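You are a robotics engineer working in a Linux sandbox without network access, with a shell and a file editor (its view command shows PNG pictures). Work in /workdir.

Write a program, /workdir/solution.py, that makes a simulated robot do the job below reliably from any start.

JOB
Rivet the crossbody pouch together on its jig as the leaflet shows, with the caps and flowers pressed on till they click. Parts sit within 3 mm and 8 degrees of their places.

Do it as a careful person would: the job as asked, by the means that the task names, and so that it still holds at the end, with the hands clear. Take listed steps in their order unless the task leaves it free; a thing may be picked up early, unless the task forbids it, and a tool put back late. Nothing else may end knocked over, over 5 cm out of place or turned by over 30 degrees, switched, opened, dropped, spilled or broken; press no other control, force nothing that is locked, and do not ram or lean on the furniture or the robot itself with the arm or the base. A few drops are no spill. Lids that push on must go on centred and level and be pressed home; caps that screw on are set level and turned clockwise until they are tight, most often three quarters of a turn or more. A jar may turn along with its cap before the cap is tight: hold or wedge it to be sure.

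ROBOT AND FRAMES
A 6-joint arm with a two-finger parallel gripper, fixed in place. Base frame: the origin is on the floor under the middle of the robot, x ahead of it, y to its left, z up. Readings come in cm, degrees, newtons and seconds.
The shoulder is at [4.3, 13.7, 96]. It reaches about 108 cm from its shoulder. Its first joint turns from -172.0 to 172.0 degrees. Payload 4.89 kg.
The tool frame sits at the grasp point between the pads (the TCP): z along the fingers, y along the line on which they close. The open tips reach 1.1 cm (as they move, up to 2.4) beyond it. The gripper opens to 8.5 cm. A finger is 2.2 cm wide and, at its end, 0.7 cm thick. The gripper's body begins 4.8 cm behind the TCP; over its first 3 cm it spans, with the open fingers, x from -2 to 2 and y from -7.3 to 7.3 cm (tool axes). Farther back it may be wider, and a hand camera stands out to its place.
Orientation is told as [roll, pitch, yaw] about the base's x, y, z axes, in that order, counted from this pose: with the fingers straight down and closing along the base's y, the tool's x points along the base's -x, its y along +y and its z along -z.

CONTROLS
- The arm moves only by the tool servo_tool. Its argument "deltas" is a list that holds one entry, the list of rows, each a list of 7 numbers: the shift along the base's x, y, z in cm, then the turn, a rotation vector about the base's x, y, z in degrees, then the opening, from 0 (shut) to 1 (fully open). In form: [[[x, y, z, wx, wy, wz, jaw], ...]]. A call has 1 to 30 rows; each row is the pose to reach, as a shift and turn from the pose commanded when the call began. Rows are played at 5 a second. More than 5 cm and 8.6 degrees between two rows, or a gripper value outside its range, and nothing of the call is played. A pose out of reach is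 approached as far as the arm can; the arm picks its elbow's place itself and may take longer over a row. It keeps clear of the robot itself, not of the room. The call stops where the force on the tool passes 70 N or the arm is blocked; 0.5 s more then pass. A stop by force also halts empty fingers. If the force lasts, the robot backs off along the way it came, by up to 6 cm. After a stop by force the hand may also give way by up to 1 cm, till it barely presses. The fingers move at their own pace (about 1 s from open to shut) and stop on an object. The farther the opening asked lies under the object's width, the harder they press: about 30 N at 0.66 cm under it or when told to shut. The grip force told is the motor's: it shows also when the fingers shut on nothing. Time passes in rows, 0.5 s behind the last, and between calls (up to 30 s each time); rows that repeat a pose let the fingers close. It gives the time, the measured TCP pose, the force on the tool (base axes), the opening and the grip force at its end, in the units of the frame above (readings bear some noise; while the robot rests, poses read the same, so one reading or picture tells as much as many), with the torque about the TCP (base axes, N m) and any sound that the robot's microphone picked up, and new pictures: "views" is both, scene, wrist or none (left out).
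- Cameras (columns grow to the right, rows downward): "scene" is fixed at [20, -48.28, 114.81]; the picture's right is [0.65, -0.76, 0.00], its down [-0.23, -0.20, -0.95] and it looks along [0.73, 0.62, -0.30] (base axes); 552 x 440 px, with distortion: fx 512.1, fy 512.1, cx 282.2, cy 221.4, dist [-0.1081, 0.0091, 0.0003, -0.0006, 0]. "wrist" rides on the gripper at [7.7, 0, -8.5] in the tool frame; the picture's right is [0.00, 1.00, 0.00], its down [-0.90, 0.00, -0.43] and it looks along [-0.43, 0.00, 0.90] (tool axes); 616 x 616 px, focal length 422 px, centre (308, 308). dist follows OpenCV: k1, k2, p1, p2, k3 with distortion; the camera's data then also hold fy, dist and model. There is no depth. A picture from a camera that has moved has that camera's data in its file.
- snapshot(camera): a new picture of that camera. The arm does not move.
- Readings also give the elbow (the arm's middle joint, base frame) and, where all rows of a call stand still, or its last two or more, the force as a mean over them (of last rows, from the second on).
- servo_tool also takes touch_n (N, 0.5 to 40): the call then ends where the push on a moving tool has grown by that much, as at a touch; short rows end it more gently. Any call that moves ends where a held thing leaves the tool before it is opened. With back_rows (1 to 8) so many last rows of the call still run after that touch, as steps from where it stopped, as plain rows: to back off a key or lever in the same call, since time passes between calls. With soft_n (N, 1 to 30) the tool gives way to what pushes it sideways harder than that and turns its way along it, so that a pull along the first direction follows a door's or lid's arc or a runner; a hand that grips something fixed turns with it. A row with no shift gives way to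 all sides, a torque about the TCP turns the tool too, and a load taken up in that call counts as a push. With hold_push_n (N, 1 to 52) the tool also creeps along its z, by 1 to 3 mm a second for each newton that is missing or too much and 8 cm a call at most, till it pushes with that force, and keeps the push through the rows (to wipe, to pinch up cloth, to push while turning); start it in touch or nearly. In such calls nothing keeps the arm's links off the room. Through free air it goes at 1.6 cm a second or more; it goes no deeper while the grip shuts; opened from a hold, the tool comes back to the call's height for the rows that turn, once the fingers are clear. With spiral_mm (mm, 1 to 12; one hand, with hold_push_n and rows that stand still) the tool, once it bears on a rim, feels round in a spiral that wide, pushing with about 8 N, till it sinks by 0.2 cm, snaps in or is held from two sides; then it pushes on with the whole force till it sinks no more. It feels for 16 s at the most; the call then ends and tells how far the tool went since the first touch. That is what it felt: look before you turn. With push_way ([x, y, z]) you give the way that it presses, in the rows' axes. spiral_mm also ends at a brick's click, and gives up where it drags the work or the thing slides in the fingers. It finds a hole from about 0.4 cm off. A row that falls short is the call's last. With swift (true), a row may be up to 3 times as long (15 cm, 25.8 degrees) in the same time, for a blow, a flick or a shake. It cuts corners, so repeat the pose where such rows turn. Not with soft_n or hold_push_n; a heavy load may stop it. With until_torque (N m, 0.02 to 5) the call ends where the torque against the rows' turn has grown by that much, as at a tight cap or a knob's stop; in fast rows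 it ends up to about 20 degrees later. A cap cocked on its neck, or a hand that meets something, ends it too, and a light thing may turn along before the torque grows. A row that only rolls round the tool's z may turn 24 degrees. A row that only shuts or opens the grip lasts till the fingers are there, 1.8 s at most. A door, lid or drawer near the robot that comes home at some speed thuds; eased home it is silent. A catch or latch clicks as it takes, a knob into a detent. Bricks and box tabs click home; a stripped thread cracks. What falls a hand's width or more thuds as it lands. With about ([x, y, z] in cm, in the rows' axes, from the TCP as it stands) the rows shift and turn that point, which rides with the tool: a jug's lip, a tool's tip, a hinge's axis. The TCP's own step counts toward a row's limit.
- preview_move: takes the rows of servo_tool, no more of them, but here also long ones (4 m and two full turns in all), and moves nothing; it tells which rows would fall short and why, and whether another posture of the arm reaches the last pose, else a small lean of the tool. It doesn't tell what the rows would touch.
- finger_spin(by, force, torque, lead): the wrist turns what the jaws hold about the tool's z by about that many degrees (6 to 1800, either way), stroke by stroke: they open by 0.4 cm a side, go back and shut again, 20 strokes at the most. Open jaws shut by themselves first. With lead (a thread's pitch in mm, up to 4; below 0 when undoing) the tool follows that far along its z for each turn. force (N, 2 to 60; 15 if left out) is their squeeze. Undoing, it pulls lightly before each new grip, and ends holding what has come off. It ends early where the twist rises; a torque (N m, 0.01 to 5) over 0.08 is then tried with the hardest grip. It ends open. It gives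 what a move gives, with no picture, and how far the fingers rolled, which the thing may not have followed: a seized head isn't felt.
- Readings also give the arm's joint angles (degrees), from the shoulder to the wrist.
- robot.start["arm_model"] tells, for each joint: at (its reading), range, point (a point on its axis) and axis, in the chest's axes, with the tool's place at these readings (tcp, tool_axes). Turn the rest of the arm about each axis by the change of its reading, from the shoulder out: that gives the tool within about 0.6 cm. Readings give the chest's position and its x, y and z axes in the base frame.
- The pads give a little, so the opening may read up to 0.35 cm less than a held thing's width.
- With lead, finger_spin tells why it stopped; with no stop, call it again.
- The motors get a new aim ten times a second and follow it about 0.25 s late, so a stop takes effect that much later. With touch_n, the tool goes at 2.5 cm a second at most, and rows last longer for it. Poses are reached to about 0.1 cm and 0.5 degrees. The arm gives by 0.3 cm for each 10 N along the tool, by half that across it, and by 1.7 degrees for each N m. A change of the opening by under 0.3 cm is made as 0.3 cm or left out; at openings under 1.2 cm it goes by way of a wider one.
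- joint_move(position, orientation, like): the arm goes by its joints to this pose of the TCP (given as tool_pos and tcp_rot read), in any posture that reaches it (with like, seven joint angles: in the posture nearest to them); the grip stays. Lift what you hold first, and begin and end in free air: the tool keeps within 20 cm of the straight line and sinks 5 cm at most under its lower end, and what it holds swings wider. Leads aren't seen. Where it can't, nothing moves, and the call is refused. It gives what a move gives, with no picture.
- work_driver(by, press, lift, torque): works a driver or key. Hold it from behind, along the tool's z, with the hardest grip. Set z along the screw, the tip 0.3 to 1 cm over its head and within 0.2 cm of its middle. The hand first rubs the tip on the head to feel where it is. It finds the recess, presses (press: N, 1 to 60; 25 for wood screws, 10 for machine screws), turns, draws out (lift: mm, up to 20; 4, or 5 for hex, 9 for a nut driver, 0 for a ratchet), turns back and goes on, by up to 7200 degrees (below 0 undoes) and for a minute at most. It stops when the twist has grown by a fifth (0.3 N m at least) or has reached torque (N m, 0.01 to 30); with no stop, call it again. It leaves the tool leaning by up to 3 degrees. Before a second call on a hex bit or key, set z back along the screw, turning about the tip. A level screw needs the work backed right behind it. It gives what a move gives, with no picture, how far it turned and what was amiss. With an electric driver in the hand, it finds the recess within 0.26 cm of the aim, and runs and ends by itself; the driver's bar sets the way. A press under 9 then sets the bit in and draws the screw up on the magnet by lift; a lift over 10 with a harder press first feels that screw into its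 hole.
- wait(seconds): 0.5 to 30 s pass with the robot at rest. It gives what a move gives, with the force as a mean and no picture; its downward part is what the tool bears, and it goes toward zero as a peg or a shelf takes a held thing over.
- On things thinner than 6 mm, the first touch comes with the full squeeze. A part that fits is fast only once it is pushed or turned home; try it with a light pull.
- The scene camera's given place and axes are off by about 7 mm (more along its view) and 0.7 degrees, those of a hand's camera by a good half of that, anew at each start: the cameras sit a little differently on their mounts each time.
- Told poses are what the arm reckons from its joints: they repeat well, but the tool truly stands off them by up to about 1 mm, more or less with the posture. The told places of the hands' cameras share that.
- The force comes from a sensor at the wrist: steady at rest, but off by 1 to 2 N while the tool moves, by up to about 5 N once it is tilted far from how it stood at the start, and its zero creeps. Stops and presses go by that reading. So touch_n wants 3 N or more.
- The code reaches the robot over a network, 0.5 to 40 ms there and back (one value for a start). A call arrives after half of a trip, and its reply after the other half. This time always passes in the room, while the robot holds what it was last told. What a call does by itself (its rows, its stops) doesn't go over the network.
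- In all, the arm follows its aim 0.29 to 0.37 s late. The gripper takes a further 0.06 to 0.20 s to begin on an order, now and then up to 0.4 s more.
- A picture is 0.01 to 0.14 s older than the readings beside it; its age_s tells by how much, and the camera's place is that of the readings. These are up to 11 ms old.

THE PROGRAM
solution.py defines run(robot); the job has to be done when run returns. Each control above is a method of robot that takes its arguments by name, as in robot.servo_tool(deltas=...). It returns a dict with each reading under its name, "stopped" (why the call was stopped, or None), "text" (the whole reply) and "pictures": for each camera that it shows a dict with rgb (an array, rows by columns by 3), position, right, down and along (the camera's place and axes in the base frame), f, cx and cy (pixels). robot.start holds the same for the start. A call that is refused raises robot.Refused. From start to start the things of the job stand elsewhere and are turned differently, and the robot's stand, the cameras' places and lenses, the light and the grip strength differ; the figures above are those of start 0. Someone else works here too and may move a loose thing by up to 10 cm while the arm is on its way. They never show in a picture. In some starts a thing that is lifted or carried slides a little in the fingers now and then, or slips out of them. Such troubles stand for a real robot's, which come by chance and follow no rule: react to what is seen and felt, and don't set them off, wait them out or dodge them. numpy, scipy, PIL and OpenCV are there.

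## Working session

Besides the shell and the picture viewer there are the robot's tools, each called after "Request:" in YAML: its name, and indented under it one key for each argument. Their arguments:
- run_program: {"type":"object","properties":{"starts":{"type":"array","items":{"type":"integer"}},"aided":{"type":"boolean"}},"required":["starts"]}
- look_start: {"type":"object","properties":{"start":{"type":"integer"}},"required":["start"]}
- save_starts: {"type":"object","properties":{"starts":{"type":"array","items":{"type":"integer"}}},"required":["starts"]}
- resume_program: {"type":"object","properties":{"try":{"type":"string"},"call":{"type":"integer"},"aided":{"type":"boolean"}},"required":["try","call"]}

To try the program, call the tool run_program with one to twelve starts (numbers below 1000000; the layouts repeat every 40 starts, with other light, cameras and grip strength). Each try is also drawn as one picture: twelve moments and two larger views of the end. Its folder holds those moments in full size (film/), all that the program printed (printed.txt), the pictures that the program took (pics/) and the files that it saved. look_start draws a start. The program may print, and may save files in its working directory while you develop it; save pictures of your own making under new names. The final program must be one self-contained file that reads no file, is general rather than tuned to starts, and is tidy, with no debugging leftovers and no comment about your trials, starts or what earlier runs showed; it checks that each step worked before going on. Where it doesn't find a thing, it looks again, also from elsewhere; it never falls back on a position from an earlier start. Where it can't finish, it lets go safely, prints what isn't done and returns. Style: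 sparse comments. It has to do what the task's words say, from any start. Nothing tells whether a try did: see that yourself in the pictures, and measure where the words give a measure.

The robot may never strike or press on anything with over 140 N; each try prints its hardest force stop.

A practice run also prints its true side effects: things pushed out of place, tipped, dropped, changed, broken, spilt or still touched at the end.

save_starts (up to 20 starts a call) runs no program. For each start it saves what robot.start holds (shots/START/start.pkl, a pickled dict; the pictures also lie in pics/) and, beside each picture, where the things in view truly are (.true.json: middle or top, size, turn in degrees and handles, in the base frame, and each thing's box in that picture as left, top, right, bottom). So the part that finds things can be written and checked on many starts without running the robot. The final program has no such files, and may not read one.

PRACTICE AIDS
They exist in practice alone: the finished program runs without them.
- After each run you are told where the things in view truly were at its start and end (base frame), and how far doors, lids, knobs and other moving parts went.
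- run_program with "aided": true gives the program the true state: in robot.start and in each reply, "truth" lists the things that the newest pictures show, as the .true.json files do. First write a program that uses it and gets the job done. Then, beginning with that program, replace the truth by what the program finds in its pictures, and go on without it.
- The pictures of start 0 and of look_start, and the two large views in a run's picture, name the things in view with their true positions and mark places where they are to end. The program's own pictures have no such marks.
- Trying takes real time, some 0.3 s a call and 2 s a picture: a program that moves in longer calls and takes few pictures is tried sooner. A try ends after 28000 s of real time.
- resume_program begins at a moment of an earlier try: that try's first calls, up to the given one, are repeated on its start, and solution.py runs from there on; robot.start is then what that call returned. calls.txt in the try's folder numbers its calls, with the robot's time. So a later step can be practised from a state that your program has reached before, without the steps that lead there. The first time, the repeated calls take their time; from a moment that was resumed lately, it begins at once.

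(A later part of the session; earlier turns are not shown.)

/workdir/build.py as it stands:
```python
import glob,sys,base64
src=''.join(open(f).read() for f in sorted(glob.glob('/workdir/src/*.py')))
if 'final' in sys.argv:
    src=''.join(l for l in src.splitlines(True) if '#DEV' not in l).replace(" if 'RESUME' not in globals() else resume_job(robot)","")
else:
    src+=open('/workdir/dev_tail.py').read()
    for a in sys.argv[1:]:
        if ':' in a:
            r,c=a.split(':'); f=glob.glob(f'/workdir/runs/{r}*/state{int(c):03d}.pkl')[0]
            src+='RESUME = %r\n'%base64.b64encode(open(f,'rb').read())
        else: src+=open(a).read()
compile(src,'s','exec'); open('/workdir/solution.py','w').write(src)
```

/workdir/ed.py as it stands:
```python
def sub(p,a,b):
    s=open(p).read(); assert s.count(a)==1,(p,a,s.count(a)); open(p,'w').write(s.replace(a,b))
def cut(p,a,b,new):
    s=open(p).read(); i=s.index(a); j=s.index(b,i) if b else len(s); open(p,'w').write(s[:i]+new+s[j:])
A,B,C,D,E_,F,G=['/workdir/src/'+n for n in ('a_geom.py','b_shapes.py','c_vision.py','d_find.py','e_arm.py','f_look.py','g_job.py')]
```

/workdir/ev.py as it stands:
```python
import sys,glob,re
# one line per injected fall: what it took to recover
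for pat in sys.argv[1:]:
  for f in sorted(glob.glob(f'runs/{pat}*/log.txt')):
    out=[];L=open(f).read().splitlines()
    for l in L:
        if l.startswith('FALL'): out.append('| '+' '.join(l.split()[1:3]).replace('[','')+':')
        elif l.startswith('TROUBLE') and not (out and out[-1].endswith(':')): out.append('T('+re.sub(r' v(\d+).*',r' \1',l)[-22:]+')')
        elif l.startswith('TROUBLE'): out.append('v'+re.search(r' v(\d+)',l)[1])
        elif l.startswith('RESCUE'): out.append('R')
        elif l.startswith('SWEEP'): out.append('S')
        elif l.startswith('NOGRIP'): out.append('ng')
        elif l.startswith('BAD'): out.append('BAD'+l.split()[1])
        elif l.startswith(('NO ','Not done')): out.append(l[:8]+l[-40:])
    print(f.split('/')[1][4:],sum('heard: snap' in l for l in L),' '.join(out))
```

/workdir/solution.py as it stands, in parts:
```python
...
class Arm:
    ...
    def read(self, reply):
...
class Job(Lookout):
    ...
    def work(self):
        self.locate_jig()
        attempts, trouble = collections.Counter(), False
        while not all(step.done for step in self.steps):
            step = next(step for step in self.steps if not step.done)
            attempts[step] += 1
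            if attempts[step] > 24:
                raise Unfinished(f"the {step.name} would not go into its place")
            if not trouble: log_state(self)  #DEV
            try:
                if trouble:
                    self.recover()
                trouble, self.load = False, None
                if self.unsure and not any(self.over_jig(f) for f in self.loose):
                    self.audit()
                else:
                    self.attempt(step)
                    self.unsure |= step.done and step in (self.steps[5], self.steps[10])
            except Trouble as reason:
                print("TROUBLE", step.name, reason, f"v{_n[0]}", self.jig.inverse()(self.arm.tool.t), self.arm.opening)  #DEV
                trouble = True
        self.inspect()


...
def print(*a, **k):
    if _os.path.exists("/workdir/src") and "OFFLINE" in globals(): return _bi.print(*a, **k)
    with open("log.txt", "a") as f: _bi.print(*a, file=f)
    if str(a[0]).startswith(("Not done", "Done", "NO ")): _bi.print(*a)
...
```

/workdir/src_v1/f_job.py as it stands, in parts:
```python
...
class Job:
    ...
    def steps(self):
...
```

Request:
run_program:
  starts: [174,176,177,178,179,180]

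```text
start 174: the program ran to its end; ended at 458 s after 224 calls; force stops 0; side effects: none; picture: runs/049_start174/film.png
truly, at the start (base frame, cm): rivet post middle [70.3, 0.4, 76.3], turned -92.0 degrees; rivet post middle [70.2, -3.8, 76.3], turned -92.0 degrees; rivet post middle [70.1, -8.0, 76.3], turned -92.0 degrees; rivet post middle [74.5, 0.3, 76.3], turned -92.0 degrees; rivet post middle [74.4, -3.9, 76.3], turned -92.0 degrees; rivet post middle [74.3, -8.1, 76.3], turned -92.0 degrees; back panel middle [76.7, 50.3, 76.2], turned -90.0 degrees; tall pocket middle [76.2, 36.3, 76.2], turned -90.0 degrees; short pocket middle [81.5, -19.2, 76.2], turned -92.0 degrees; strap tab middle [71.0, -15.0, 76.0], turned -92.0 degrees; strap tab middle [70.8, -22.0, 76.0], turned -92.0 degrees; rivet cap middle [78.7, 0.2, 76.0], turned -92.0 degrees; rivet cap middle [78.6, -4.0, 76.0], turned -92.0 degrees; rivet cap middle [78.5, -8.2, 76.0], turned -92.0 degrees; rivet cap middle [82.9, 0.1, 76.0], turned -92.0 degrees; rivet cap middle [82.8, -4.1, 76.0], turned -92.0 degrees
truly, at the end (base frame, cm): back panel middle [84.1, 16.5, 77.1], turned -90.0 degrees; tall pocket middle [82.2, 16.4, 77.3], turned -90.0 degrees; short pocket middle [80.2, 16.5, 77.6], turned -90.0 degrees; strap tab middle [88.8, 23.0, 77.5], turned 90.0 degrees; strap tab middle [88.8, 9.9, 77.5], turned -91.0 degrees; rivet cap middle [88.8, 12.1, 77.7], turned -92.0 degrees; rivet cap middle [84.8, 12.1, 77.7], turned -92.0 degrees; rivet cap middle [75.3, 20.9, 77.7], turned -92.0 degrees; rivet cap middle [88.8, 20.8, 77.7], turned -92.0 degrees; rivet cap middle [84.8, 20.9, 77.7], turned -92.0 degrees; rivet cap middle [75.3, 12.1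, 77.7], turned -92.0 degrees; felt flower middle [78.3, 18.1, 77.8], turned -92.0 degrees; felt flower middle [80.1, 14.6, 77.8], turned -90.0 degrees; rivet jig middle [84.0, 16.5, 76.1], turned -90.0 degrees; crossbody pouch leaflet middle [108.5, 16.5, 88.3], turned -90.0 degrees; panel tray middle [76.7, 43.3, 75.6], turned -90.0 degrees
Done: the pouch is riveted together.

start 176: the program ran to its end; ended at 461 s after 220 calls; force stops 0; side effects: none; picture: runs/049_start176/film.png
truly, at the start (base frame, cm): rivet post middle [74.9, -0.9, 76.3], turned -91.0 degrees; rivet post middle [74.8, -5.1, 76.3], turned -91.0 degrees; rivet post middle [74.7, -9.3, 76.3], turned -91.0 degrees; rivet post middle [79.1, -0.9, 76.3], turned -91.0 degrees; rivet post middle [79.0, -5.1, 76.3], turned -91.0 degrees; rivet post middle [78.9, -9.3, 76.3], turned -91.0 degrees; back panel middle [82.2, 50.9, 76.2], turned -91.0 degrees; tall pocket middle [81.6, 36.9, 76.2], turned -91.0 degrees; short pocket middle [86.3, -20.4, 76.2], turned -91.0 degrees; strap tab middle [75.7, -16.3, 76.0], turned -91.0 degrees; strap tab middle [75.5, -23.3, 76.0], turned -91.0 degrees; rivet cap middle [83.3, -1.0, 76.0], turned -91.0 degrees; rivet cap middle [83.2, -5.2, 76.0], turned -91.0 degrees; rivet cap middle [83.1, -9.4, 76.0], turned -91.0 degrees; rivet cap middle [87.5, -1.1, 76.0], turned -91.0 degrees; rivet cap middle [87.4, -5.3, 76.0], turned -91.0 degrees
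truly, at the end (base frame, cm): back panel middle [89.1, 16.5, 77.1], turned -90.0 degrees; tall pocket middle [87.1, 16.4, 77.3], turned -90.0 degrees; short pocket middle [85.1, 16.4, 77.6], turned -90.0 degrees; strap tab middle [93.8, 23.0, 77.5], turned 91.0 degrees; strap tab middle [93.9, 9.9, 77.5], turned -92.0 degrees; rivet cap middle [93.8, 12.1, 77.7], turned -91.0 degrees; rivet cap middle [89.8, 12.1, 77.7], turned -91.0 degrees; rivet cap middle [80.3, 20.9, 77.7], turned -91.0 degrees; rivet cap middle [93.8, 20.9, 77.7], turned -91.0 degrees; rivet cap middle [89.8, 20.9, 77.7], turned -91.0 degrees; rivet cap middle [80.3, 12.1, 77.7], turned -91.0 degrees; felt flower middle [83.2, 18.0, 77.8], turned -91.0 degrees; felt flower middle [85.0, 14.5, 77.8], turned -89.0 degrees; rivet jig middle [89.0, 16.5, 76.1], turned -90.0 degrees; crossbody pouch leaflet middle [113.5, 16.5, 88.3], turned -90.0 degrees; panel tray middle [82.1, 43.9, 75.6], turned -91.0 degrees
Done: the pouch is riveted together.

start 177: the program ran to its end; ended at 473 s after 228 calls; force stops 0; side effects: none; picture: runs/049_start177/film.png
truly, at the start (base frame, cm): rivet post middle [70.2, 4.3, 76.3], turned -90.0 degrees; rivet post middle [70.2, 0.1, 76.3], turned -90.0 degrees; rivet post middle [70.2, -4.1, 76.3], turned -90.0 degrees; rivet post middle [74.4, 0.1, 76.3], turned -90.0 degrees; rivet post middle [74.4, -4.1, 76.3], turned -90.0 degrees; back panel middle [78.0, 56.5, 76.2], turned -89.0 degrees; tall pocket middle [77.7, 42.5, 76.2], turned -89.0 degrees; short pocket middle [81.9, -15.0, 76.2], turned -90.0 degrees; strap tab middle [71.2, -11.1, 76.0], turned -90.0 degrees; strap tab middle [71.2, -18.1, 76.0], turned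 -90.0 degrees; rivet cap middle [78.6, 4.3, 76.0], turned -90.0 degrees; rivet cap middle [78.6, 0.1, 76.0], turned -90.0 degrees; rivet cap middle [78.6, -4.1, 76.0], turned -90.0 degrees; rivet cap middle [82.8, 4.3, 76.0], turned -90.0 degrees; rivet cap middle [82.8, 0.1, 76.0], turned -90.0 degrees; rivet cap middle [82.8, -4.1, 76.0], turned -90.0 degrees
truly, at the end (base frame, cm): back panel middle [84.0, 21.4, 77.1], turned -90.0 degrees; tall pocket middle [82.1, 21.5, 77.3], turned -90.0 degrees; short pocket middle [80.1, 21.5, 77.6], turned -90.0 degrees; strap tab middle [88.8, 27.9, 77.5], turned 90.0 degrees; strap tab middle [88.8, 14.9, 77.5], turned -91.0 degrees; rivet cap middle [88.8, 17.1, 77.7], turned -90.0 degrees; rivet cap middle [84.8, 17.1, 77.7], turned -90.0 degrees; rivet cap middle [75.3, 25.9, 77.7], turned -90.0 degrees; rivet cap middle [88.8, 25.9, 77.7], turned -90.0 degrees; rivet cap middle [84.8, 25.9, 77.7], turned -90.0 degrees; rivet cap middle [75.3, 17.1, 77.7], turned -90.0 degrees; felt flower middle [78.2, 23.1, 77.8], turned -92.0 degrees; felt flower middle [80.0, 19.6, 77.8], turned -90.0 degrees; rivet jig middle [84.0, 21.5, 76.1], turned -90.0 degrees; crossbody pouch leaflet middle [108.5, 21.5, 88.3], turned -90.0 degrees; panel tray middle [78.0, 49.5, 75.6], turned -89.0 degrees
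Done: the pouch is riveted together.

start 178: the program ran to its end; ended at 635 s after 273 calls; force stops 0; side effects: none; picture: runs/049_start178/film.png
truly, at the start (base frame, cm): rivet post middle [78.0, -0.4, 76.3], turned -90.0 degrees; rivet post middle [78.0, -4.6, 76.3], turned -90.0 degrees; rivet post middle [78.0, -8.8, 76.3], turned -90.0 degrees; rivet post middle [82.2, -0.4, 76.3], turned -90.0 degrees; rivet post middle [82.2, -4.6, 76.3], turned -90.0 degrees; rivet post middle [82.2, -8.8, 76.3], turned -90.0 degrees; back panel middle [86.7, 53.8, 76.2], turned -92.0 degrees; tall pocket middle [85.9, 39.9, 76.2], turned -92.0 degrees; short pocket middle [89.6, -19.8, 76.2], turned -90.0 degrees; strap tab middle [79.0, -15.8, 76.0], turned -90.0 degrees; strap tab middle [78.9, -22.8, 76.0], turned -90.0 degrees; rivet cap middle [86.4, -0.5, 76.0], turned -90.0 degrees; rivet cap middle [86.4, -4.7, 76.0], turned -90.0 degrees; rivet cap middle [86.4, -8.9, 76.0], turned -90.0 degrees; rivet cap middle [90.6, -0.5, 76.0], turned -90.0 degrees; rivet cap middle [90.6, -4.7, 76.0], turned -90.0 degrees
truly, at the end (base frame, cm): back panel middle [94.0, 16.5, 77.1], turned -90.0 degrees; tall pocket middle [92.1, 16.5, 77.3], turned -90.0 degrees; short pocket middle [90.0, 16.6, 77.6], turned -90.0 degrees; strap tab middle [98.8, 23.1, 77.5], turned 90.0 degrees; strap tab middle [98.8, 9.9, 77.5], turned -92.0 degrees; rivet cap middle [94.8, 12.1, 77.7], turned -90.0 degrees; rivet cap middle [85.3, 20.9, 77.7], turned -91.0 degrees; rivet cap middle [98.8, 12.1, 77.7], turned -90.0 degrees; rivet cap middle [94.8, 20.9, 77.7], turned -91.0 degrees; rivet cap middle [85.3, 12.1, 77.7], turned -90.0 degrees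; rivet cap middle [98.8, 20.9, 77.7], turned -90.0 degrees; felt flower middle [88.1, 18.2, 77.8], turned -91.0 degrees; felt flower middle [89.9, 14.7, 77.8], turned -90.0 degrees; rivet jig middle [94.0, 16.5, 76.1], turned -90.0 degrees; crossbody pouch leaflet middle [118.5, 16.5, 88.3], turned -90.0 degrees; rivet tray middle [85.7, -12.3, 75.6], turned -90.0 degrees
Done: the pouch is riveted together.

start 179: the program ran to its end; ended at 495 s after 237 calls; force stops 0; side effects: none; picture: runs/049_start179/film.png
truly, at the start (base frame, cm): rivet post middle [68.5, 3.5, 76.3], turned -86.0 degrees; rivet post middle [68.8, -0.6, 76.3], turned -86.0 degrees; rivet post middle [69.1, -4.8, 76.3], turned -86.0 degrees; rivet post middle [72.7, 3.8, 76.3], turned -86.0 degrees; rivet post middle [73.0, -0.3, 76.3], turned -86.0 degrees; rivet post middle [73.3, -4.5, 76.3], turned -86.0 degrees; back panel middle [76.8, 59.1, 76.2], turned -93.0 degrees; tall pocket middle [75.8, 45.1, 76.2], turned -93.0 degrees; short pocket middle [81.6, -14.9, 76.2], turned -86.0 degrees; strap tab middle [70.7, -11.8, 76.0], turned -86.0 degrees; strap tab middle [71.2, -18.7, 76.0], turned -86.0 degrees; rivet cap middle [76.9, 4.2, 76.0], turned -86.0 degrees; rivet cap middle [77.2, 0.0, 76.0], turned -86.0 degrees; rivet cap middle [77.5, -4.2, 76.0], turned -86.0 degrees; rivet cap middle [81.1, 4.5, 76.0], turned -86.0 degrees; rivet cap middle [81.4, 0.3, 76.0], turned -86.0 degrees
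truly, at the end (base frame, cm): back panel middle [84.0, 21.5, 77.1], turned -90.0 degrees; tall pocket middle [82.1, 21.5, 77.3], turned -90.0 degrees; short pocket middle [80.1, 21.5, 77.6], turned -90.0 degrees; strap tab middle [88.7, 28.1, 77.5], turned 91.0 degrees; strap tab middle [88.8, 14.9, 77.5], turned -90.0 degrees; rivet cap middle [88.8, 17.1, 77.7], turned -85.0 degrees; rivet cap middle [84.8, 17.1, 77.7], turned -86.0 degrees; rivet cap middle [75.3, 25.9, 77.7], turned -85.0 degrees; rivet cap middle [88.8, 25.9, 77.7], turned -85.0 degrees; rivet cap middle [84.8, 25.9, 77.7], turned -85.0 degrees; rivet cap middle [75.3, 17.1, 77.7], turned -84.0 degrees; felt flower middle [78.2, 23.1, 77.8], turned -90.0 degrees; felt flower middle [80.0, 19.6, 77.8], turned -91.0 degrees; rivet jig middle [84.0, 21.5, 76.1], turned -90.0 degrees; crossbody pouch leaflet middle [108.5, 21.5, 88.3], turned -90.0 degrees; rivet tray middle [77.2, -7.7, 75.6], turned -86.0 degrees
truly, parts that move: sewing pedal turns from 0 (shut) to 11 (open) degrees: -0 at the start, -0 to -0 on the way, -0 at the end
Done: the pouch is riveted together.

start 180: the program ran to its end; ended at 526 s after 243 calls; force stops 0; side effects: none; picture: runs/049_start180/film.png
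truly, at the start (base frame, cm): rivet post middle [78.7, 4.8, 76.3], turned -89.0 degrees; rivet post middle [78.8, 0.6, 76.3], turned -89.0 degrees; rivet post middle [78.8, -3.6, 76.3], turned -89.0 degrees; rivet post middle [82.9, 4.8, 76.3], turned -89.0 degrees; rivet post middle [83.0, 0.6, 76.3], turned -89.0 degrees; rivet post middle [83.0, -3.6, 76.3], turned -89.0 degrees; back panel middle [86.4, 59.5, 76.2], turned -86.0 degrees; tall pocket middle [87.0, 45.5, 76.2], turned -86.0 degrees; short pocket middle [90.7, -14.4, 76.2], turned -89.0 degrees; strap tab middle [79.9, -10.6, 76.0], turned -89.0 degrees; strap tab middle [80.0, -17.6, 76.0], turned -89.0 degrees; rivet cap middle [87.1, 4.9, 76.0], turned -89.0 degrees; rivet cap middle [87.2, 0.7, 76.0], turned -89.0 degrees; rivet cap middle [87.2, -3.5, 76.0], turned -89.0 degrees; rivet cap middle [91.3, 4.9, 76.0], turned -89.0 degrees; rivet cap middle [91.4, 0.7, 76.0], turned -89.0 degrees
truly, at the end (base frame, cm): back panel middle [94.1, 21.5, 77.1], turned -90.0 degrees; tall pocket middle [92.2, 21.5, 77.3], turned -90.0 degrees; short pocket middle [90.2, 21.5, 77.6], turned -90.0 degrees; strap tab middle [98.7, 28.1, 77.5], turned 92.0 degrees; strap tab middle [98.8, 14.9, 77.5], turned -91.0 degrees; rivet cap middle [98.8, 17.1, 77.7], turned -89.0 degrees; rivet cap middle [94.8, 17.1, 77.7], turned -89.0 degrees; rivet cap middle [85.3, 25.9, 77.7], turned -89.0 degrees; rivet cap middle [98.8, 25.9, 77.7], turned -89.0 degrees; rivet cap middle [94.8, 25.9, 77.7], turned -89.0 degrees; rivet cap middle [85.3, 17.1, 77.7], turned -90.0 degrees; felt flower middle [88.3, 23.1, 77.8], turned -90.0 degrees; felt flower middle [90.1, 19.6, 77.8], turned -89.0 degrees; rivet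 jig middle [94.0, 21.5, 76.1], turned -90.0 degrees; crossbody pouch leaflet middle [118.5, 21.5, 88.3], turned -90.0 degrees; rivet tray middle [86.7, -6.9, 75.6], turned -89.0 degrees
truly, parts that move: sewing pedal turns from 0 (shut) to 11 (open) degrees: -0 at the start, -0 to -0 on the way, -0 at the end
Done: the pouch is riveted together.
```

```bash
cd /workdir && python ev.py 049 | cut -c1-300; for r in 048 049; do echo $r; cat runs/$r*/log.txt | awk '/^plan rivet cap/ {h[$7]++} /^hand .* rivet cap/ {c=1;n++} /^==/ {c=0} c&&/probe/ {p++} c&&/push/ {q[$2]++} END {print n,"caps",p,"probes"; for(k in q) print " push",k,q[k]; for(k in h) printf " h%s:%d",k,h[k]; print ""}'; done; grep -h "^grip rivet cap" runs/049*/log.txt | awk 'NR%6==1 || NR%6==2' | cut -c1-100
```

```text
start174 8 
start176 8 
start177 8 
start178 8 T(rt left the fingers 21) R R T(rt left the fingers 53)
start179 8 T(is not where it was 24)
start180 8 T(is not where it was 18) T(slid in the fingers 26) T(rt left the fingers 26)
048
60 caps 60 probes
 push 1.1 63
 push 1.5 4
 h-1:8 h-61:3 h0:72 h29:1 h30:8 h60:27 h120:1
049
36 caps 36 probes
 push 1.1 36
 h0:72
grip rivet cap 1.2 32.0 [-0.03  0.01 -0.03] [-0.77  0.09 -0.07] 88.4
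grip rivet cap 1.2 32.6 [ 0.06 -0.   -0.02] [-0.13  0.61  0.2 ] 96.8
grip rivet cap 1.19 26.0 [ 0.02 -0.02 -0.04] [-1.22 -0.24 -0.01] 78.6
grip rivet cap 1.19 25.6 [ 0.03  0.02 -0.01] [-0.43 -0.32 -0.36] 87.9
grip rivet cap 1.19 37.4 [ 0.01 -0.05  0.03] [ 0.48 -0.2   0.99] 88.7
grip rivet cap 1.19 36.6 [-0.01 -0.   -0.01] [ 0.16 -0.07  0.86] 97.3
grip rivet cap 1.2 43.9 [-0.02 -0.05 -0.02] [ 0.87 -0.56  0.12] 70.4
grip rivet cap 1.2 43.9 [-0.   -0.01  0.03] [ 1.49 -0.48 -0.65] 80.2
grip rivet cap 1.2 28.8 [-0.01  0.05  0.04] [-0.05  0.55 -0.07] 92.0
grip rivet cap 1.2 28.6 [ 0.01  0.01 -0.01] [-0.11  0.63 -0.12] 100.0
grip rivet cap 1.2 42.0 [-0.02  0.05  0.02] [0.32 0.11 0.69] 69.6
grip rivet cap 1.2 42.0 [ 0.03  0.02 -0.02] [0.41 0.2  0.56] 79.4
```

```bash
cd /workdir && python - <<'E'
from ed import *
sub(G,'''                trouble = True
''','''                print(f"At the {step.name}, {reason}. Trying again.")
                trouble = True
''')
E
python build.py final && cp -r src src_v12 && tail -48 solution.py && grep -n "#" solution.py | cut -c1-150 && python -c "import ast;ast.parse(open('/workdir/solution.py').read())"; md5sum solution.py
```

```text
                self.park(put)
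            else:
                spot = (self.arm.tool * held)(part.middle)
                self.release()
                self.look_again(part, spot)

    def release(self):
        """Sets a held part down where it is, and lifts the hand clear."""
        if self.arm.held_width:
            self.arm.held_width = None
            self.arm.move(self.arm.aim.raised(-6.0), step=0.4, touch_n=4)
            self.arm.grip(self.load[1].gape)
        self.arm.move(self.arm.aim.raised(3.0), step=1.0)

    def work(self):
        self.locate_jig()
        attempts, trouble = collections.Counter(), False
        while not all(step.done for step in self.steps):
            step = next(step for step in self.steps if not step.done)
            attempts[step] += 1
            if attempts[step] > 24:
                raise Unfinished(f"the {step.name} would not go into its place")
            try:
                if trouble:
                    self.recover()
                trouble, self.load = False, None
                if self.unsure and not any(self.over_jig(f) for f in self.loose):
                    self.audit()
                else:
                    self.attempt(step)
                    self.unsure |= step.done and step in (self.steps[5], self.steps[10])
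            except Trouble as reason:
                print(f"At the {step.name}, {reason}. Trying again.")
                trouble = True
        self.inspect()


def run(robot):
    job = Job(robot)
    try:
        job.work()
    except Exception as reason:
        left = [step.name for step in job.steps if not step.done] if job.steps else ["the whole job"]
        print(f"Not done: {', '.join(left) or 'the last look'} ({reason}).")
        with contextlib.suppress(robot.Refused):
            job.release()
    else:
        print("Done: the pouch is riveted together.")
77:# Shapes are unions of convex point sets. The jig's x runs from its near sockets to the far ones.
161:# A tab's x runs from its hole to its ring.
1112:            continue  # pinched aslant, a flower tips up
1380:        rest = step.rest + 0.22 * (part in STUDS)  # a squeezed flower's hole is too narrow to go right down
1404:        way = turn([0, 0, arm.bearing(start)]) @ [-0.08, 0, -1]  # the arm gives outward under the load
d4bc1976637c8c4e88b1d146929c5738  solution.py
```

```bash
cd /workdir && python - <<'E'
from ed import *
sub(G,'''print(f"At the {step.name}, {reason}. Trying again.")''','''print(f"{step.name.capitalize()}: {reason}. Trying again.")''')
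sub(G,'''step in (self.steps[5], self.steps[10])''','''step.name in ("post 6", "right tab")''')
E
python build.py final && rm -r src_v12 && cp -r src src_v12 && md5sum solution.py
```

```text
1cbafbbc6c36f580d6020df75bf1b9c6  solution.py
```

Request:
run_program:
  starts: [30,31,32,33,34,35,36,37,38,39]

```text
start 30: the program ran to its end; ended at 230 s after 95 calls; force stops 0; side effects: none; picture: runs/050_start30/film.png
truly, at the start (base frame, cm): rivet post middle [78.8, 9.2, 76.3], turned -87.0 degrees; rivet post middle [79.0, 5.0, 76.3], turned -87.0 degrees; rivet post middle [79.2, 0.8, 76.3], turned -87.0 degrees; rivet post middle [83.0, 9.4, 76.3], turned -87.0 degrees; rivet post middle [83.2, 5.2, 76.3], turned -87.0 degrees; rivet post middle [83.4, 1.0, 76.3], turned -87.0 degrees; back panel middle [87.1, 62.4, 76.2], turned -87.0 degrees; tall pocket middle [87.4, 48.3, 76.2], turned -87.0 degrees; short pocket middle [91.5, -9.5, 76.2], turned -87.0 degrees; strap tab middle [80.6, -6.2, 76.0], turned -87.0 degrees; strap tab middle [81.0, -13.2, 76.0], turned -87.0 degrees; rivet cap middle [87.2, 9.6, 76.0], turned -87.0 degrees; rivet cap middle [87.4, 5.4, 76.0], turned -87.0 degrees; rivet cap middle [87.6, 1.2, 76.0], turned -87.0 degrees; rivet cap middle [91.4, 9.8, 76.0], turned -87.0 degrees; rivet cap middle [91.6, 5.6, 76.0], turned -87.0 degrees
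truly, at the end (base frame, cm): rivet post middle [94.8, 30.9, 77.0], turned -87.0 degrees; rivet post middle [94.8, 22.1, 77.0], turned -87.0 degrees; rivet post middle [85.3, 22.1, 77.0], turned -87.0 degrees; rivet post middle [98.8, 30.9, 77.0], turned -87.0 degrees; rivet post middle [98.8, 22.1, 77.0], turned -87.0 degrees; rivet post middle [85.3, 30.9, 77.0], turned -87.0 degrees; back panel middle [87.1, 62.4, 76.2], turned -87.0 degrees; tall pocket middle [87.4, 48.3, 76.2], turned -87.0 degrees; short pocket middle [91.5, -9.5, 76.2], turned -87.0 degrees; strap tab middle [80.6, -6.2, 76.0], turned -87.0 degrees; strap tab middle [81.0, -13.2, 76.0], turned -87.0 degrees; rivet cap middle [87.2, 9.6, 76.0], turned -87.0 degrees; rivet cap middle [87.4, 5.4, 76.0], turned -87.0 degrees; rivet cap middle [87.6, 1.2, 76.0], turned -87.0 degrees; rivet cap middle [91.4, 9.8, 76.0], turned -87.0 degrees; rivet cap middle [91.6, 5.6, 76.0], turned -87.0 degrees
Not done: back panel, tall pocket, short pocket, left tab, right tab, cap 1, cap 2, cap 3, cap 4, cap 5, cap 6, yellow flower, pink flower (a back panel lies where the fingers cannot take it).

start 31: the program ran to its end; ended at 484 s after 238 calls; force stops 0; side effects: none; picture: runs/050_start31/film.png
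truly, at the start (base frame, cm): rivet post middle [79.5, 5.0, 76.3], turned -92.0 degrees; rivet post middle [79.4, 0.8, 76.3], turned -92.0 degrees; rivet post middle [79.2, -3.4, 76.3], turned -92.0 degrees; rivet post middle [83.7, 4.8, 76.3], turned -92.0 degrees; rivet post middle [83.6, 0.6, 76.3], turned -92.0 degrees; rivet post middle [83.4, -3.6, 76.3], turned -92.0 degrees; back panel middle [88.0, 57.5, 76.2], turned -90.0 degrees; tall pocket middle [87.6, 43.5, 76.2], turned -90.0 degrees; short pocket middle [90.5, -14.8, 76.2], turned -92.0 degrees; strap tab middle [80.0, -10.5, 76.0], turned -92.0 degrees; strap tab middle [79.7, -17.5, 76.0], turned -92.0 degrees; rivet cap middle [87.9, 4.6, 76.0], turned -92.0 degrees; rivet cap middle [87.8, 0.4, 76.0], turned -92.0 degrees; rivet cap middle [87.6, -3.8, 76.0], turned -92.0 degrees; rivet cap middle [92.1, 4.5, 76.0], turned -92.0 degrees; rivet cap middle [92.0, 0.3, 76.0], turned -92.0 degrees
truly, at the end (base frame, cm): back panel middle [94.0, 21.4, 77.1], turned -90.0 degrees; tall pocket middle [92.1, 21.5, 77.3], turned -90.0 degrees; short pocket middle [90.1, 21.5, 77.6], turned -90.0 degrees; strap tab middle [98.8, 27.9, 77.5], turned 90.0 degrees; strap tab middle [98.8, 14.9, 77.5], turned -92.0 degrees; rivet cap middle [98.8, 17.1, 77.7], turned -92.0 degrees; rivet cap middle [94.8, 17.1, 77.7], turned -92.0 degrees; rivet cap middle [85.3, 25.9, 77.7], turned -92.0 degrees; rivet cap middle [98.8, 25.8, 77.7], turned -92.0 degrees; rivet cap middle [94.8, 25.9, 77.7], turned -92.0 degrees; rivet cap middle [85.3, 17.1, 77.7], turned -93.0 degrees; felt flower middle [88.2, 23.1, 77.8], turned -90.0 degrees; felt flower middle [90.0, 19.6, 77.8], turned -89.0 degrees; rivet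 jig middle [94.0, 21.5, 76.1], turned -90.0 degrees; crossbody pouch leaflet middle [118.5, 21.5, 88.3], turned -90.0 degrees; rivet tray middle [86.9, -7.1, 75.6], turned -92.0 degrees
Pink flower: the pink flower is not where it was. Trying again.
Done: the pouch is riveted together.

start 32: the program ran to its end; ended at 541 s after 252 calls; force stops 0; side effects: none; picture: runs/050_start32/film.png
truly, at the start (base frame, cm): rivet post middle [78.7, -8.8, 76.3], turned -91.0 degrees; rivet post middle [78.6, -13.0, 76.3], turned -91.0 degrees; rivet post middle [78.5, -17.2, 76.3], turned -91.0 degrees; rivet post middle [82.9, -8.9, 76.3], turned -91.0 degrees; rivet post middle [82.8, -13.1, 76.3], turned -91.0 degrees; rivet post middle [82.7, -17.3, 76.3], turned -91.0 degrees; back panel middle [88.2, 43.6, 76.2], turned -90.0 degrees; tall pocket middle [87.9, 29.6, 76.2], turned -90.0 degrees; short pocket middle [90.0, -28.4, 76.2], turned -91.0 degrees; strap tab middle [79.4, -24.2, 76.0], turned -91.0 degrees; strap tab middle [79.3, -31.2, 76.0], turned -91.0 degrees; rivet cap middle [87.1, -9.0, 76.0], turned -91.0 degrees; rivet cap middle [87.0, -13.2, 76.0], turned -91.0 degrees; rivet cap middle [86.9, -17.4, 76.0], turned -91.0 degrees; rivet cap middle [91.3, -9.1, 76.0], turned -91.0 degrees; rivet cap middle [91.2, -13.3, 76.0], turned -91.0 degrees
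truly, at the end (base frame, cm): back panel middle [94.0, 6.5, 77.1], turned -90.0 degrees; tall pocket middle [92.2, 6.5, 77.3], turned -90.0 degrees; short pocket middle [90.2, 6.5, 77.6], turned -90.0 degrees; strap tab middle [98.7, 13.1, 77.5], turned 90.0 degrees; strap tab middle [98.8, 0.0, 77.5], turned -90.0 degrees; rivet cap middle [98.8, 2.1, 77.7], turned -91.0 degrees; rivet cap middle [94.8, 2.1, 77.7], turned -91.0 degrees; rivet cap middle [85.3, 10.9, 77.7], turned -91.0 degrees; rivet cap middle [98.8, 10.9, 77.7], turned -92.0 degrees; rivet cap middle [94.8, 10.9, 77.7], turned -91.0 degrees; rivet cap middle [85.3, 2.1, 77.7], turned -91.0 degrees; felt flower middle [88.3, 8.1, 77.8], turned -90.0 degrees; felt flower middle [90.1, 4.6, 77.8], turned -90.0 degrees; rivet jig middle [94.0, 6.5, 76.1], turned -90.0 degrees; crossbody pouch leaflet middle [118.5, 6.5, 88.3], turned -90.0 degrees; rivet tray middle [86.3, -20.8, 75.6], turned -91.0 degrees
truly, parts that move: sewing pedal turns from 0 (shut) to 11 (open) degrees: -0 at the start, -0 to -0 on the way, -0 at the end
Post 2: the part left the fingers. Trying again.
Tall pocket: the part left the fingers. Trying again.
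Done: the pouch is riveted together.

start 33: the program ran to its end; ended at 513 s after 250 calls; force stops 0; side effects: none; picture: runs/050_start33/film.png
truly, at the start (base frame, cm): rivet post middle [64.6, -5.9, 76.3], turned -88.0 degrees; rivet post middle [64.7, -10.1, 76.3], turned -88.0 degrees; rivet post middle [64.9, -14.3, 76.3], turned -88.0 degrees; rivet post middle [68.8, -5.8, 76.3], turned -88.0 degrees; rivet post middle [68.9, -10.0, 76.3], turned -88.0 degrees; rivet post middle [69.1, -14.2, 76.3], turned -88.0 degrees; back panel middle [71.9, 47.7, 76.2], turned -93.0 degrees; tall pocket middle [70.9, 33.8, 76.2], turned -93.0 degrees; short pocket middle [76.9, -24.8, 76.2], turned -88.0 degrees; strap tab middle [66.1, -21.3, 76.0], turned -88.0 degrees; strap tab middle [66.4, -28.3, 76.0], turned -88.0 degrees; rivet cap middle [73.0, -5.7, 76.0], turned -88.0 degrees; rivet cap middle [73.1, -9.9, 76.0], turned -88.0 degrees; rivet cap middle [73.3, -14.0, 76.0], turned -88.0 degrees; rivet cap middle [77.2, -5.5, 76.0], turned -88.0 degrees; rivet cap middle [77.3, -9.7, 76.0], turned -88.0 degrees
truly, at the end (base frame, cm): back panel middle [79.0, 11.5, 77.1], turned -90.0 degrees; tall pocket middle [77.1, 11.5, 77.3], turned -90.0 degrees; short pocket middle [75.1, 11.5, 77.6], turned -90.0 degrees; strap tab middle [83.8, 18.0, 77.5], turned 90.0 degrees; strap tab middle [83.8, 4.9, 77.5], turned -92.0 degrees; rivet cap middle [83.8, 7.1, 77.7], turned -88.0 degrees; rivet cap middle [79.8, 7.1, 77.7], turned -88.0 degrees; rivet cap middle [70.3, 15.9, 77.7], turned -88.0 degrees; rivet cap middle [83.8, 15.9, 77.7], turned 178.0 degrees; rivet cap middle [79.8, 15.9, 77.7], turned -88.0 degrees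; rivet cap middle [70.3, 7.1, 77.7], turned -88.0 degrees; felt flower middle [73.2, 13.1, 77.8], turned -90.0 degrees; felt flower middle [75.0, 9.6, 77.8], turned -90.0 degrees; rivet jig middle [79.0, 11.5, 76.1], turned -90.0 degrees; crossbody pouch leaflet middle [103.5, 11.5, 88.3], turned -90.0 degrees; rivet tray middle [72.8, -17.5, 75.6], turned -88.0 degrees
Short pocket: the part left the fingers. Trying again.
Done: the pouch is riveted together.

start 34: the program ran to its end; ended at 516 s after 249 calls; force stops 0; side effects: none; picture: runs/050_start34/film.png
truly, at the start (base frame, cm): rivet post middle [80.0, 4.8, 76.3], turned -94.0 degrees; rivet post middle [79.7, 0.6, 76.3], turned -94.0 degrees; rivet post middle [79.4, -3.6, 76.3], turned -94.0 degrees; rivet post middle [84.2, 4.5, 76.3], turned -94.0 degrees; rivet post middle [83.9, 0.3, 76.3], turned -94.0 degrees; rivet post middle [83.6, -3.9, 76.3], turned -94.0 degrees; back panel middle [87.2, 55.5, 76.2], turned -92.0 degrees; tall pocket middle [86.4, 41.5, 76.2], turned -92.0 degrees; short pocket middle [90.4, -15.2, 76.2], turned -94.0 degrees; strap tab middle [80.0, -10.6, 76.0], turned -94.0 degrees; strap tab middle [79.5, -17.6, 76.0], turned -94.0 degrees; rivet cap middle [88.4, 4.2, 76.0], turned -94.0 degrees; rivet cap middle [88.1, 0.1, 76.0], turned -94.0 degrees; rivet cap middle [87.8, -4.1, 76.0], turned -94.0 degrees; rivet cap middle [92.5, 4.0, 76.0], turned -94.0 degrees; rivet cap middle [92.3, -0.2, 76.0], turned -94.0 degrees
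truly, at the end (base frame, cm): back panel middle [94.0, 21.5, 77.1], turned -90.0 degrees; tall pocket middle [92.1, 21.5, 77.3], turned -90.0 degrees; short pocket middle [90.0, 21.5, 77.6], turned -90.0 degrees; strap tab middle [98.8, 28.0, 77.5], turned 90.0 degrees; strap tab middle [98.8, 14.9, 77.5], turned -90.0 degrees; rivet cap middle [98.8, 17.1, 77.7], turned -95.0 degrees; rivet cap middle [94.8, 17.1, 77.7], turned -94.0 degrees; rivet cap middle [85.3, 25.9, 77.7], turned -94.0 degrees; rivet cap middle [98.8, 25.9, 77.7], turned -94.0 degrees; rivet cap middle [94.8, 25.9, 77.7], turned -95.0 degrees; rivet cap middle [85.3, 17.1, 77.7], turned -94.0 degrees; felt flower middle [88.1, 23.1, 77.8], turned -89.0 degrees; felt flower middle [89.9, 19.6, 77.8], turned -89.0 degrees; rivet jig middle [94.0, 21.5, 76.1], turned -90.0 degrees; crossbody pouch leaflet middle [118.5, 21.5, 88.3], turned -90.0 degrees; panel tray middle [87.0, 48.5, 75.6], turned -92.0 degrees
Post 6: the part left the fingers. Trying again.
Short pocket: the part left the fingers. Trying again.
Done: the pouch is riveted together.

start 35: the program ran to its end; ended at 485 s after 240 calls; force stops 0; side effects: none; picture: runs/050_start35/film.png
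truly, at the start (base frame, cm): rivet post middle [80.1, 5.9, 76.3], turned -94.0 degrees; rivet post middle [79.8, 1.7, 76.3], turned -94.0 degrees; rivet post middle [79.5, -2.5, 76.3], turned -94.0 degrees; rivet post middle [84.3, 5.6, 76.3], turned -94.0 degrees; rivet post middle [84.0, 1.4, 76.3], turned -94.0 degrees; rivet post middle [83.7, -2.7, 76.3], turned -94.0 degrees; back panel middle [87.1, 57.5, 76.2], turned -91.0 degrees; tall pocket middle [86.5, 43.5, 76.2], turned -91.0 degrees; short pocket middle [90.4, -14.2, 76.2], turned -94.0 degrees; strap tab middle [80.0, -9.5, 76.0], turned -94.0 degrees; strap tab middle [79.5, -16.5, 76.0], turned -94.0 degrees; rivet cap middle [88.4, 5.3, 76.0], turned -94.0 degrees; rivet cap middle [88.2, 1.1, 76.0], turned -94.0 degrees; rivet cap middle [87.9, -3.0, 76.0], turned -94.0 degrees; rivet cap middle [92.6, 5.0, 76.0], turned -94.0 degrees; rivet cap middle [92.3, 0.8, 76.0], turned -94.0 degrees
truly, at the end (base frame, cm): back panel middle [94.1, 21.4, 77.1], turned -90.0 degrees; tall pocket middle [92.2, 21.4, 77.3], turned -90.0 degrees; short pocket middle [90.2, 21.5, 77.6], turned -90.0 degrees; strap tab middle [98.9, 28.0, 77.5], turned 90.0 degrees; strap tab middle [98.8, 14.9, 77.5], turned -91.0 degrees; rivet cap middle [98.8, 17.1, 77.7], turned -95.0 degrees; rivet cap middle [94.8, 17.1, 77.7], turned -96.0 degrees; rivet cap middle [85.4, 25.9, 77.7], turned -106.0 degrees; rivet cap middle [98.9, 25.8, 77.7], turned -104.0 degrees; rivet cap middle [94.9, 25.8, 77.7], turned -95.0 degrees; rivet cap middle [85.3, 17.1, 77.7], turned -114.0 degrees; felt flower middle [88.3, 23.1, 77.8], turned -90.0 degrees; felt flower middle [90.1, 19.6, 77.8], turned -90.0 degrees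; rivet jig middle [94.0, 21.5, 76.1], turned -90.0 degrees; crossbody pouch leaflet middle [118.5, 21.5, 88.3], turned -90.0 degrees; rivet tray middle [87.0, -6.4, 75.6], turned -94.0 degrees
Done: the pouch is riveted together.

start 36: the program ran to its end; ended at 500 s after 235 calls; force stops 0; side effects: none; picture: runs/050_start36/film.png
truly, at the start (base frame, cm): rivet post middle [69.5, 6.7, 76.3], turned -91.0 degrees; rivet post middle [69.5, 2.5, 76.3], turned -91.0 degrees; rivet post middle [69.4, -1.7, 76.3], turned -91.0 degrees; rivet post middle [73.7, 6.7, 76.3], turned -91.0 degrees; rivet post middle [73.7, 2.5, 76.3], turned -91.0 degrees; rivet post middle [73.6, -1.7, 76.3], turned -91.0 degrees; back panel middle [77.9, 58.0, 76.2], turned -93.0 degrees; tall pocket middle [76.7, 44.1, 76.2], turned -93.0 degrees; short pocket middle [81.0, -12.7, 76.2], turned -91.0 degrees; strap tab middle [70.4, -8.7, 76.0], turned -91.0 degrees; strap tab middle [70.3, -15.7, 76.0], turned -91.0 degrees; rivet cap middle [77.9, 6.6, 76.0], turned -91.0 degrees; rivet cap middle [77.9, 2.4, 76.0], turned -91.0 degrees; rivet cap middle [77.8, -1.8, 76.0], turned -91.0 degrees; rivet cap middle [82.1, 6.6, 76.0], turned -91.0 degrees; rivet cap middle [82.1, 2.4, 76.0], turned -91.0 degrees
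truly, at the end (base frame, cm): back panel middle [84.0, 21.5, 77.1], turned -90.0 degrees; tall pocket middle [82.2, 21.5, 77.3], turned -90.0 degrees; short pocket middle [80.0, 21.5, 77.6], turned -90.0 degrees; strap tab middle [88.8, 28.1, 77.5], turned 89.0 degrees; strap tab middle [88.9, 14.9, 77.5], turned -90.0 degrees; rivet cap middle [88.8, 17.1, 77.7], turned -90.0 degrees; rivet cap middle [84.8, 17.1, 77.7], turned -100.0 degrees; rivet cap middle [75.3, 25.9, 77.7], turned -90.0 degrees; rivet cap middle [88.8, 25.9, 77.7], turned -91.0 degrees; rivet cap middle [84.8, 25.9, 77.7], turned -92.0 degrees; rivet cap middle [75.3, 17.1, 77.7], turned -91.0 degrees; felt flower middle [78.1, 23.1, 77.8], turned -90.0 degrees; felt flower middle [79.9, 19.6, 77.8], turned -90.0 degrees; rivet jig middle [84.0, 21.5, 76.1], turned -90.0 degrees; crossbody pouch leaflet middle [108.5, 21.5, 88.3], turned -90.0 degrees; rivet tray middle [77.2, -5.2, 75.6], turned -91.0 degrees
Post 5: the part left the fingers. Trying again.
Done: the pouch is riveted together.

start 37: the program ran to its end; ended at 498 s after 238 calls; force stops 0; side effects: none; picture: runs/050_start37/film.png
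truly, at the start (base frame, cm): rivet post middle [69.0, 5.9, 76.3], turned -92.0 degrees; rivet post middle [68.8, 1.7, 76.3], turned -92.0 degrees; rivet post middle [68.7, -2.5, 76.3], turned -92.0 degrees; rivet post middle [73.2, 5.8, 76.3], turned -92.0 degrees; rivet post middle [73.0, 1.6, 76.3], turned -92.0 degrees; rivet post middle [72.9, -2.6, 76.3], turned -92.0 degrees; back panel middle [76.3, 59.9, 76.2], turned -87.0 degrees; tall pocket middle [76.8, 45.9, 76.2], turned -87.0 degrees; short pocket middle [80.0, -13.8, 76.2], turned -92.0 degrees; strap tab middle [69.5, -9.5, 76.0], turned -92.0 degrees; strap tab middle [69.2, -16.5, 76.0], turned -92.0 degrees; rivet cap middle [77.4, 5.6, 76.0], turned -92.0 degrees; rivet cap middle [77.2, 1.4, 76.0], turned -92.0 degrees; rivet cap middle [77.1, -2.8, 76.0], turned -92.0 degrees; rivet cap middle [81.6, 5.5, 76.0], turned -92.0 degrees; rivet cap middle [81.4, 1.3, 76.0], turned -92.0 degrees
truly, at the end (base frame, cm): back panel middle [84.1, 21.4, 77.1], turned -90.0 degrees; tall pocket middle [82.2, 21.5, 77.3], turned -90.0 degrees; short pocket middle [80.2, 21.5, 77.6], turned -90.0 degrees; strap tab middle [88.8, 28.1, 77.5], turned 90.0 degrees; strap tab middle [88.8, 14.9, 77.5], turned -91.0 degrees; rivet cap middle [88.8, 17.0, 77.7], turned -92.0 degrees; rivet cap middle [84.8, 17.1, 77.7], turned -92.0 degrees; rivet cap middle [75.3, 25.9, 77.7], turned -92.0 degrees; rivet cap middle [88.8, 25.9, 77.7], turned -92.0 degrees; rivet cap middle [84.8, 25.8, 77.7], turned -92.0 degrees; rivet cap middle [75.3, 17.1, 77.7], turned -92.0 degrees; felt flower middle [78.3, 23.1, 77.8], turned -90.0 degrees; felt flower middle [80.1, 19.6, 77.8], turned -90.0 degrees; rivet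 jig middle [84.0, 21.5, 76.1], turned -90.0 degrees; crossbody pouch leaflet middle [108.5, 21.5, 88.3], turned -90.0 degrees; rivet tray middle [76.4, -6.2, 75.6], turned -92.0 degrees
Post 4: the rivet post is not where it was. Trying again.
Done: the pouch is riveted together.

start 38: the program ran to its end; ended at 502 s after 241 calls; force stops 0; side effects: none; picture: runs/050_start38/film.png
truly, at the start (base frame, cm): rivet post middle [80.2, -4.4, 76.3], turned -91.0 degrees; rivet post middle [80.1, -8.6, 76.3], turned -91.0 degrees; rivet post middle [80.0, -12.8, 76.3], turned -91.0 degrees; rivet post middle [84.4, -4.5, 76.3], turned -91.0 degrees; rivet post middle [84.3, -8.7, 76.3], turned -91.0 degrees; rivet post middle [84.2, -12.9, 76.3], turned -91.0 degrees; back panel middle [87.9, 49.9, 76.2], turned -91.0 degrees; tall pocket middle [87.3, 35.9, 76.2], turned -91.0 degrees; short pocket middle [91.5, -23.9, 76.2], turned -91.0 degrees; strap tab middle [80.9, -19.8, 76.0], turned -91.0 degrees; strap tab middle [80.8, -26.8, 76.0], turned -91.0 degrees; rivet cap middle [88.6, -4.6, 76.0], turned -91.0 degrees; rivet cap middle [88.5, -8.8, 76.0], turned -91.0 degrees; rivet cap middle [88.4, -13.0, 76.0], turned -91.0 degrees; rivet cap middle [92.8, -4.7, 76.0], turned -91.0 degrees; rivet cap middle [92.7, -8.9, 76.0], turned -91.0 degrees
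truly, at the end (base frame, cm): back panel middle [94.0, 11.5, 77.1], turned -90.0 degrees; tall pocket middle [92.1, 11.6, 77.3], turned -90.0 degrees; short pocket middle [90.1, 11.6, 77.6], turned -90.0 degrees; strap tab middle [98.8, 18.0, 77.5], turned 90.0 degrees; strap tab middle [98.8, 5.0, 77.5], turned -91.0 degrees; rivet cap middle [98.8, 7.1, 77.7], turned -91.0 degrees; rivet cap middle [94.8, 7.1, 77.7], turned -91.0 degrees; rivet cap middle [85.3, 15.9, 77.7], turned -91.0 degrees; rivet cap middle [98.8, 15.9, 77.7], turned -91.0 degrees; rivet cap middle [94.8, 15.9, 77.7], turned -91.0 degrees; rivet cap middle [85.3, 7.1, 77.7], turned -92.0 degrees; felt flower middle [88.2, 13.2, 77.8], turned -90.0 degrees; felt flower middle [89.9, 9.7, 77.8], turned -90.0 degrees; rivet jig middle [94.0, 11.5, 76.1], turned -90.0 degrees; crossbody pouch leaflet middle [118.5, 11.5, 88.3], turned -90.0 degrees; rivet tray middle [87.8, -16.4, 75.6], turned -91.0 degrees
Post 3: the rivet post is not where it was. Trying again.
Done: the pouch is riveted together.

start 39: the program ran to its end; ended at 465 s after 234 calls; force stops 0; side effects: none; picture: runs/050_start39/film.png
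truly, at the start (base frame, cm): rivet post middle [74.2, -8.5, 76.3], turned -92.0 degrees; rivet post middle [74.0, -12.7, 76.3], turned -92.0 degrees; rivet post middle [73.8, -16.9, 76.3], turned -92.0 degrees; rivet post middle [78.4, -8.7, 76.3], turned -92.0 degrees; rivet post middle [78.2, -12.9, 76.3], turned -92.0 degrees; rivet post middle [78.0, -17.0, 76.3], turned -92.0 degrees; back panel middle [81.5, 43.7, 76.2], turned -90.0 degrees; tall pocket middle [81.1, 29.7, 76.2], turned -90.0 degrees; short pocket middle [85.1, -28.2, 76.2], turned -92.0 degrees; strap tab middle [74.6, -23.9, 76.0], turned -92.0 degrees; strap tab middle [74.3, -30.9, 76.0], turned -92.0 degrees; rivet cap middle [82.6, -8.8, 76.0], turned -92.0 degrees; rivet cap middle [82.4, -13.0, 76.0], turned -92.0 degrees; rivet cap middle [82.2, -17.2, 76.0], turned -92.0 degrees; rivet cap middle [86.7, -9.0, 76.0], turned -92.0 degrees; rivet cap middle [86.6, -13.2, 76.0], turned -92.0 degrees
truly, at the end (base frame, cm): back panel middle [89.1, 6.5, 77.1], turned -90.0 degrees; tall pocket middle [87.2, 6.5, 77.3], turned -90.0 degrees; short pocket middle [85.1, 6.5, 77.6], turned -90.0 degrees; strap tab middle [93.8, 13.1, 77.5], turned 90.0 degrees; strap tab middle [93.8, 0.0, 77.5], turned -94.0 degrees; rivet cap middle [93.8, 2.0, 77.7], turned -93.0 degrees; rivet cap middle [89.8, 2.1, 77.7], turned -117.0 degrees; rivet cap middle [80.3, 10.9, 77.7], turned -96.0 degrees; rivet cap middle [93.8, 10.9, 77.7], turned -92.0 degrees; rivet cap middle [89.8, 10.9, 77.7], turned -93.0 degrees; rivet cap middle [80.3, 2.1, 77.7], turned -92.0 degrees; felt flower middle [83.2, 8.1, 77.8], turned -91.0 degrees; felt flower middle [85.0, 4.6, 77.8], turned -89.0 degrees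; rivet jig middle [89.0, 6.5, 76.1], turned -90.0 degrees; crossbody pouch leaflet middle [113.5, 6.5, 88.3], turned -90.0 degrees; rivet tray middle [81.5, -20.6, 75.6], turned -92.0 degrees
Done: the pouch is riveted together.
```

```bash
cd /workdir && cp solution.py final_v12.py && python build.py
```

```text
(no output)
```

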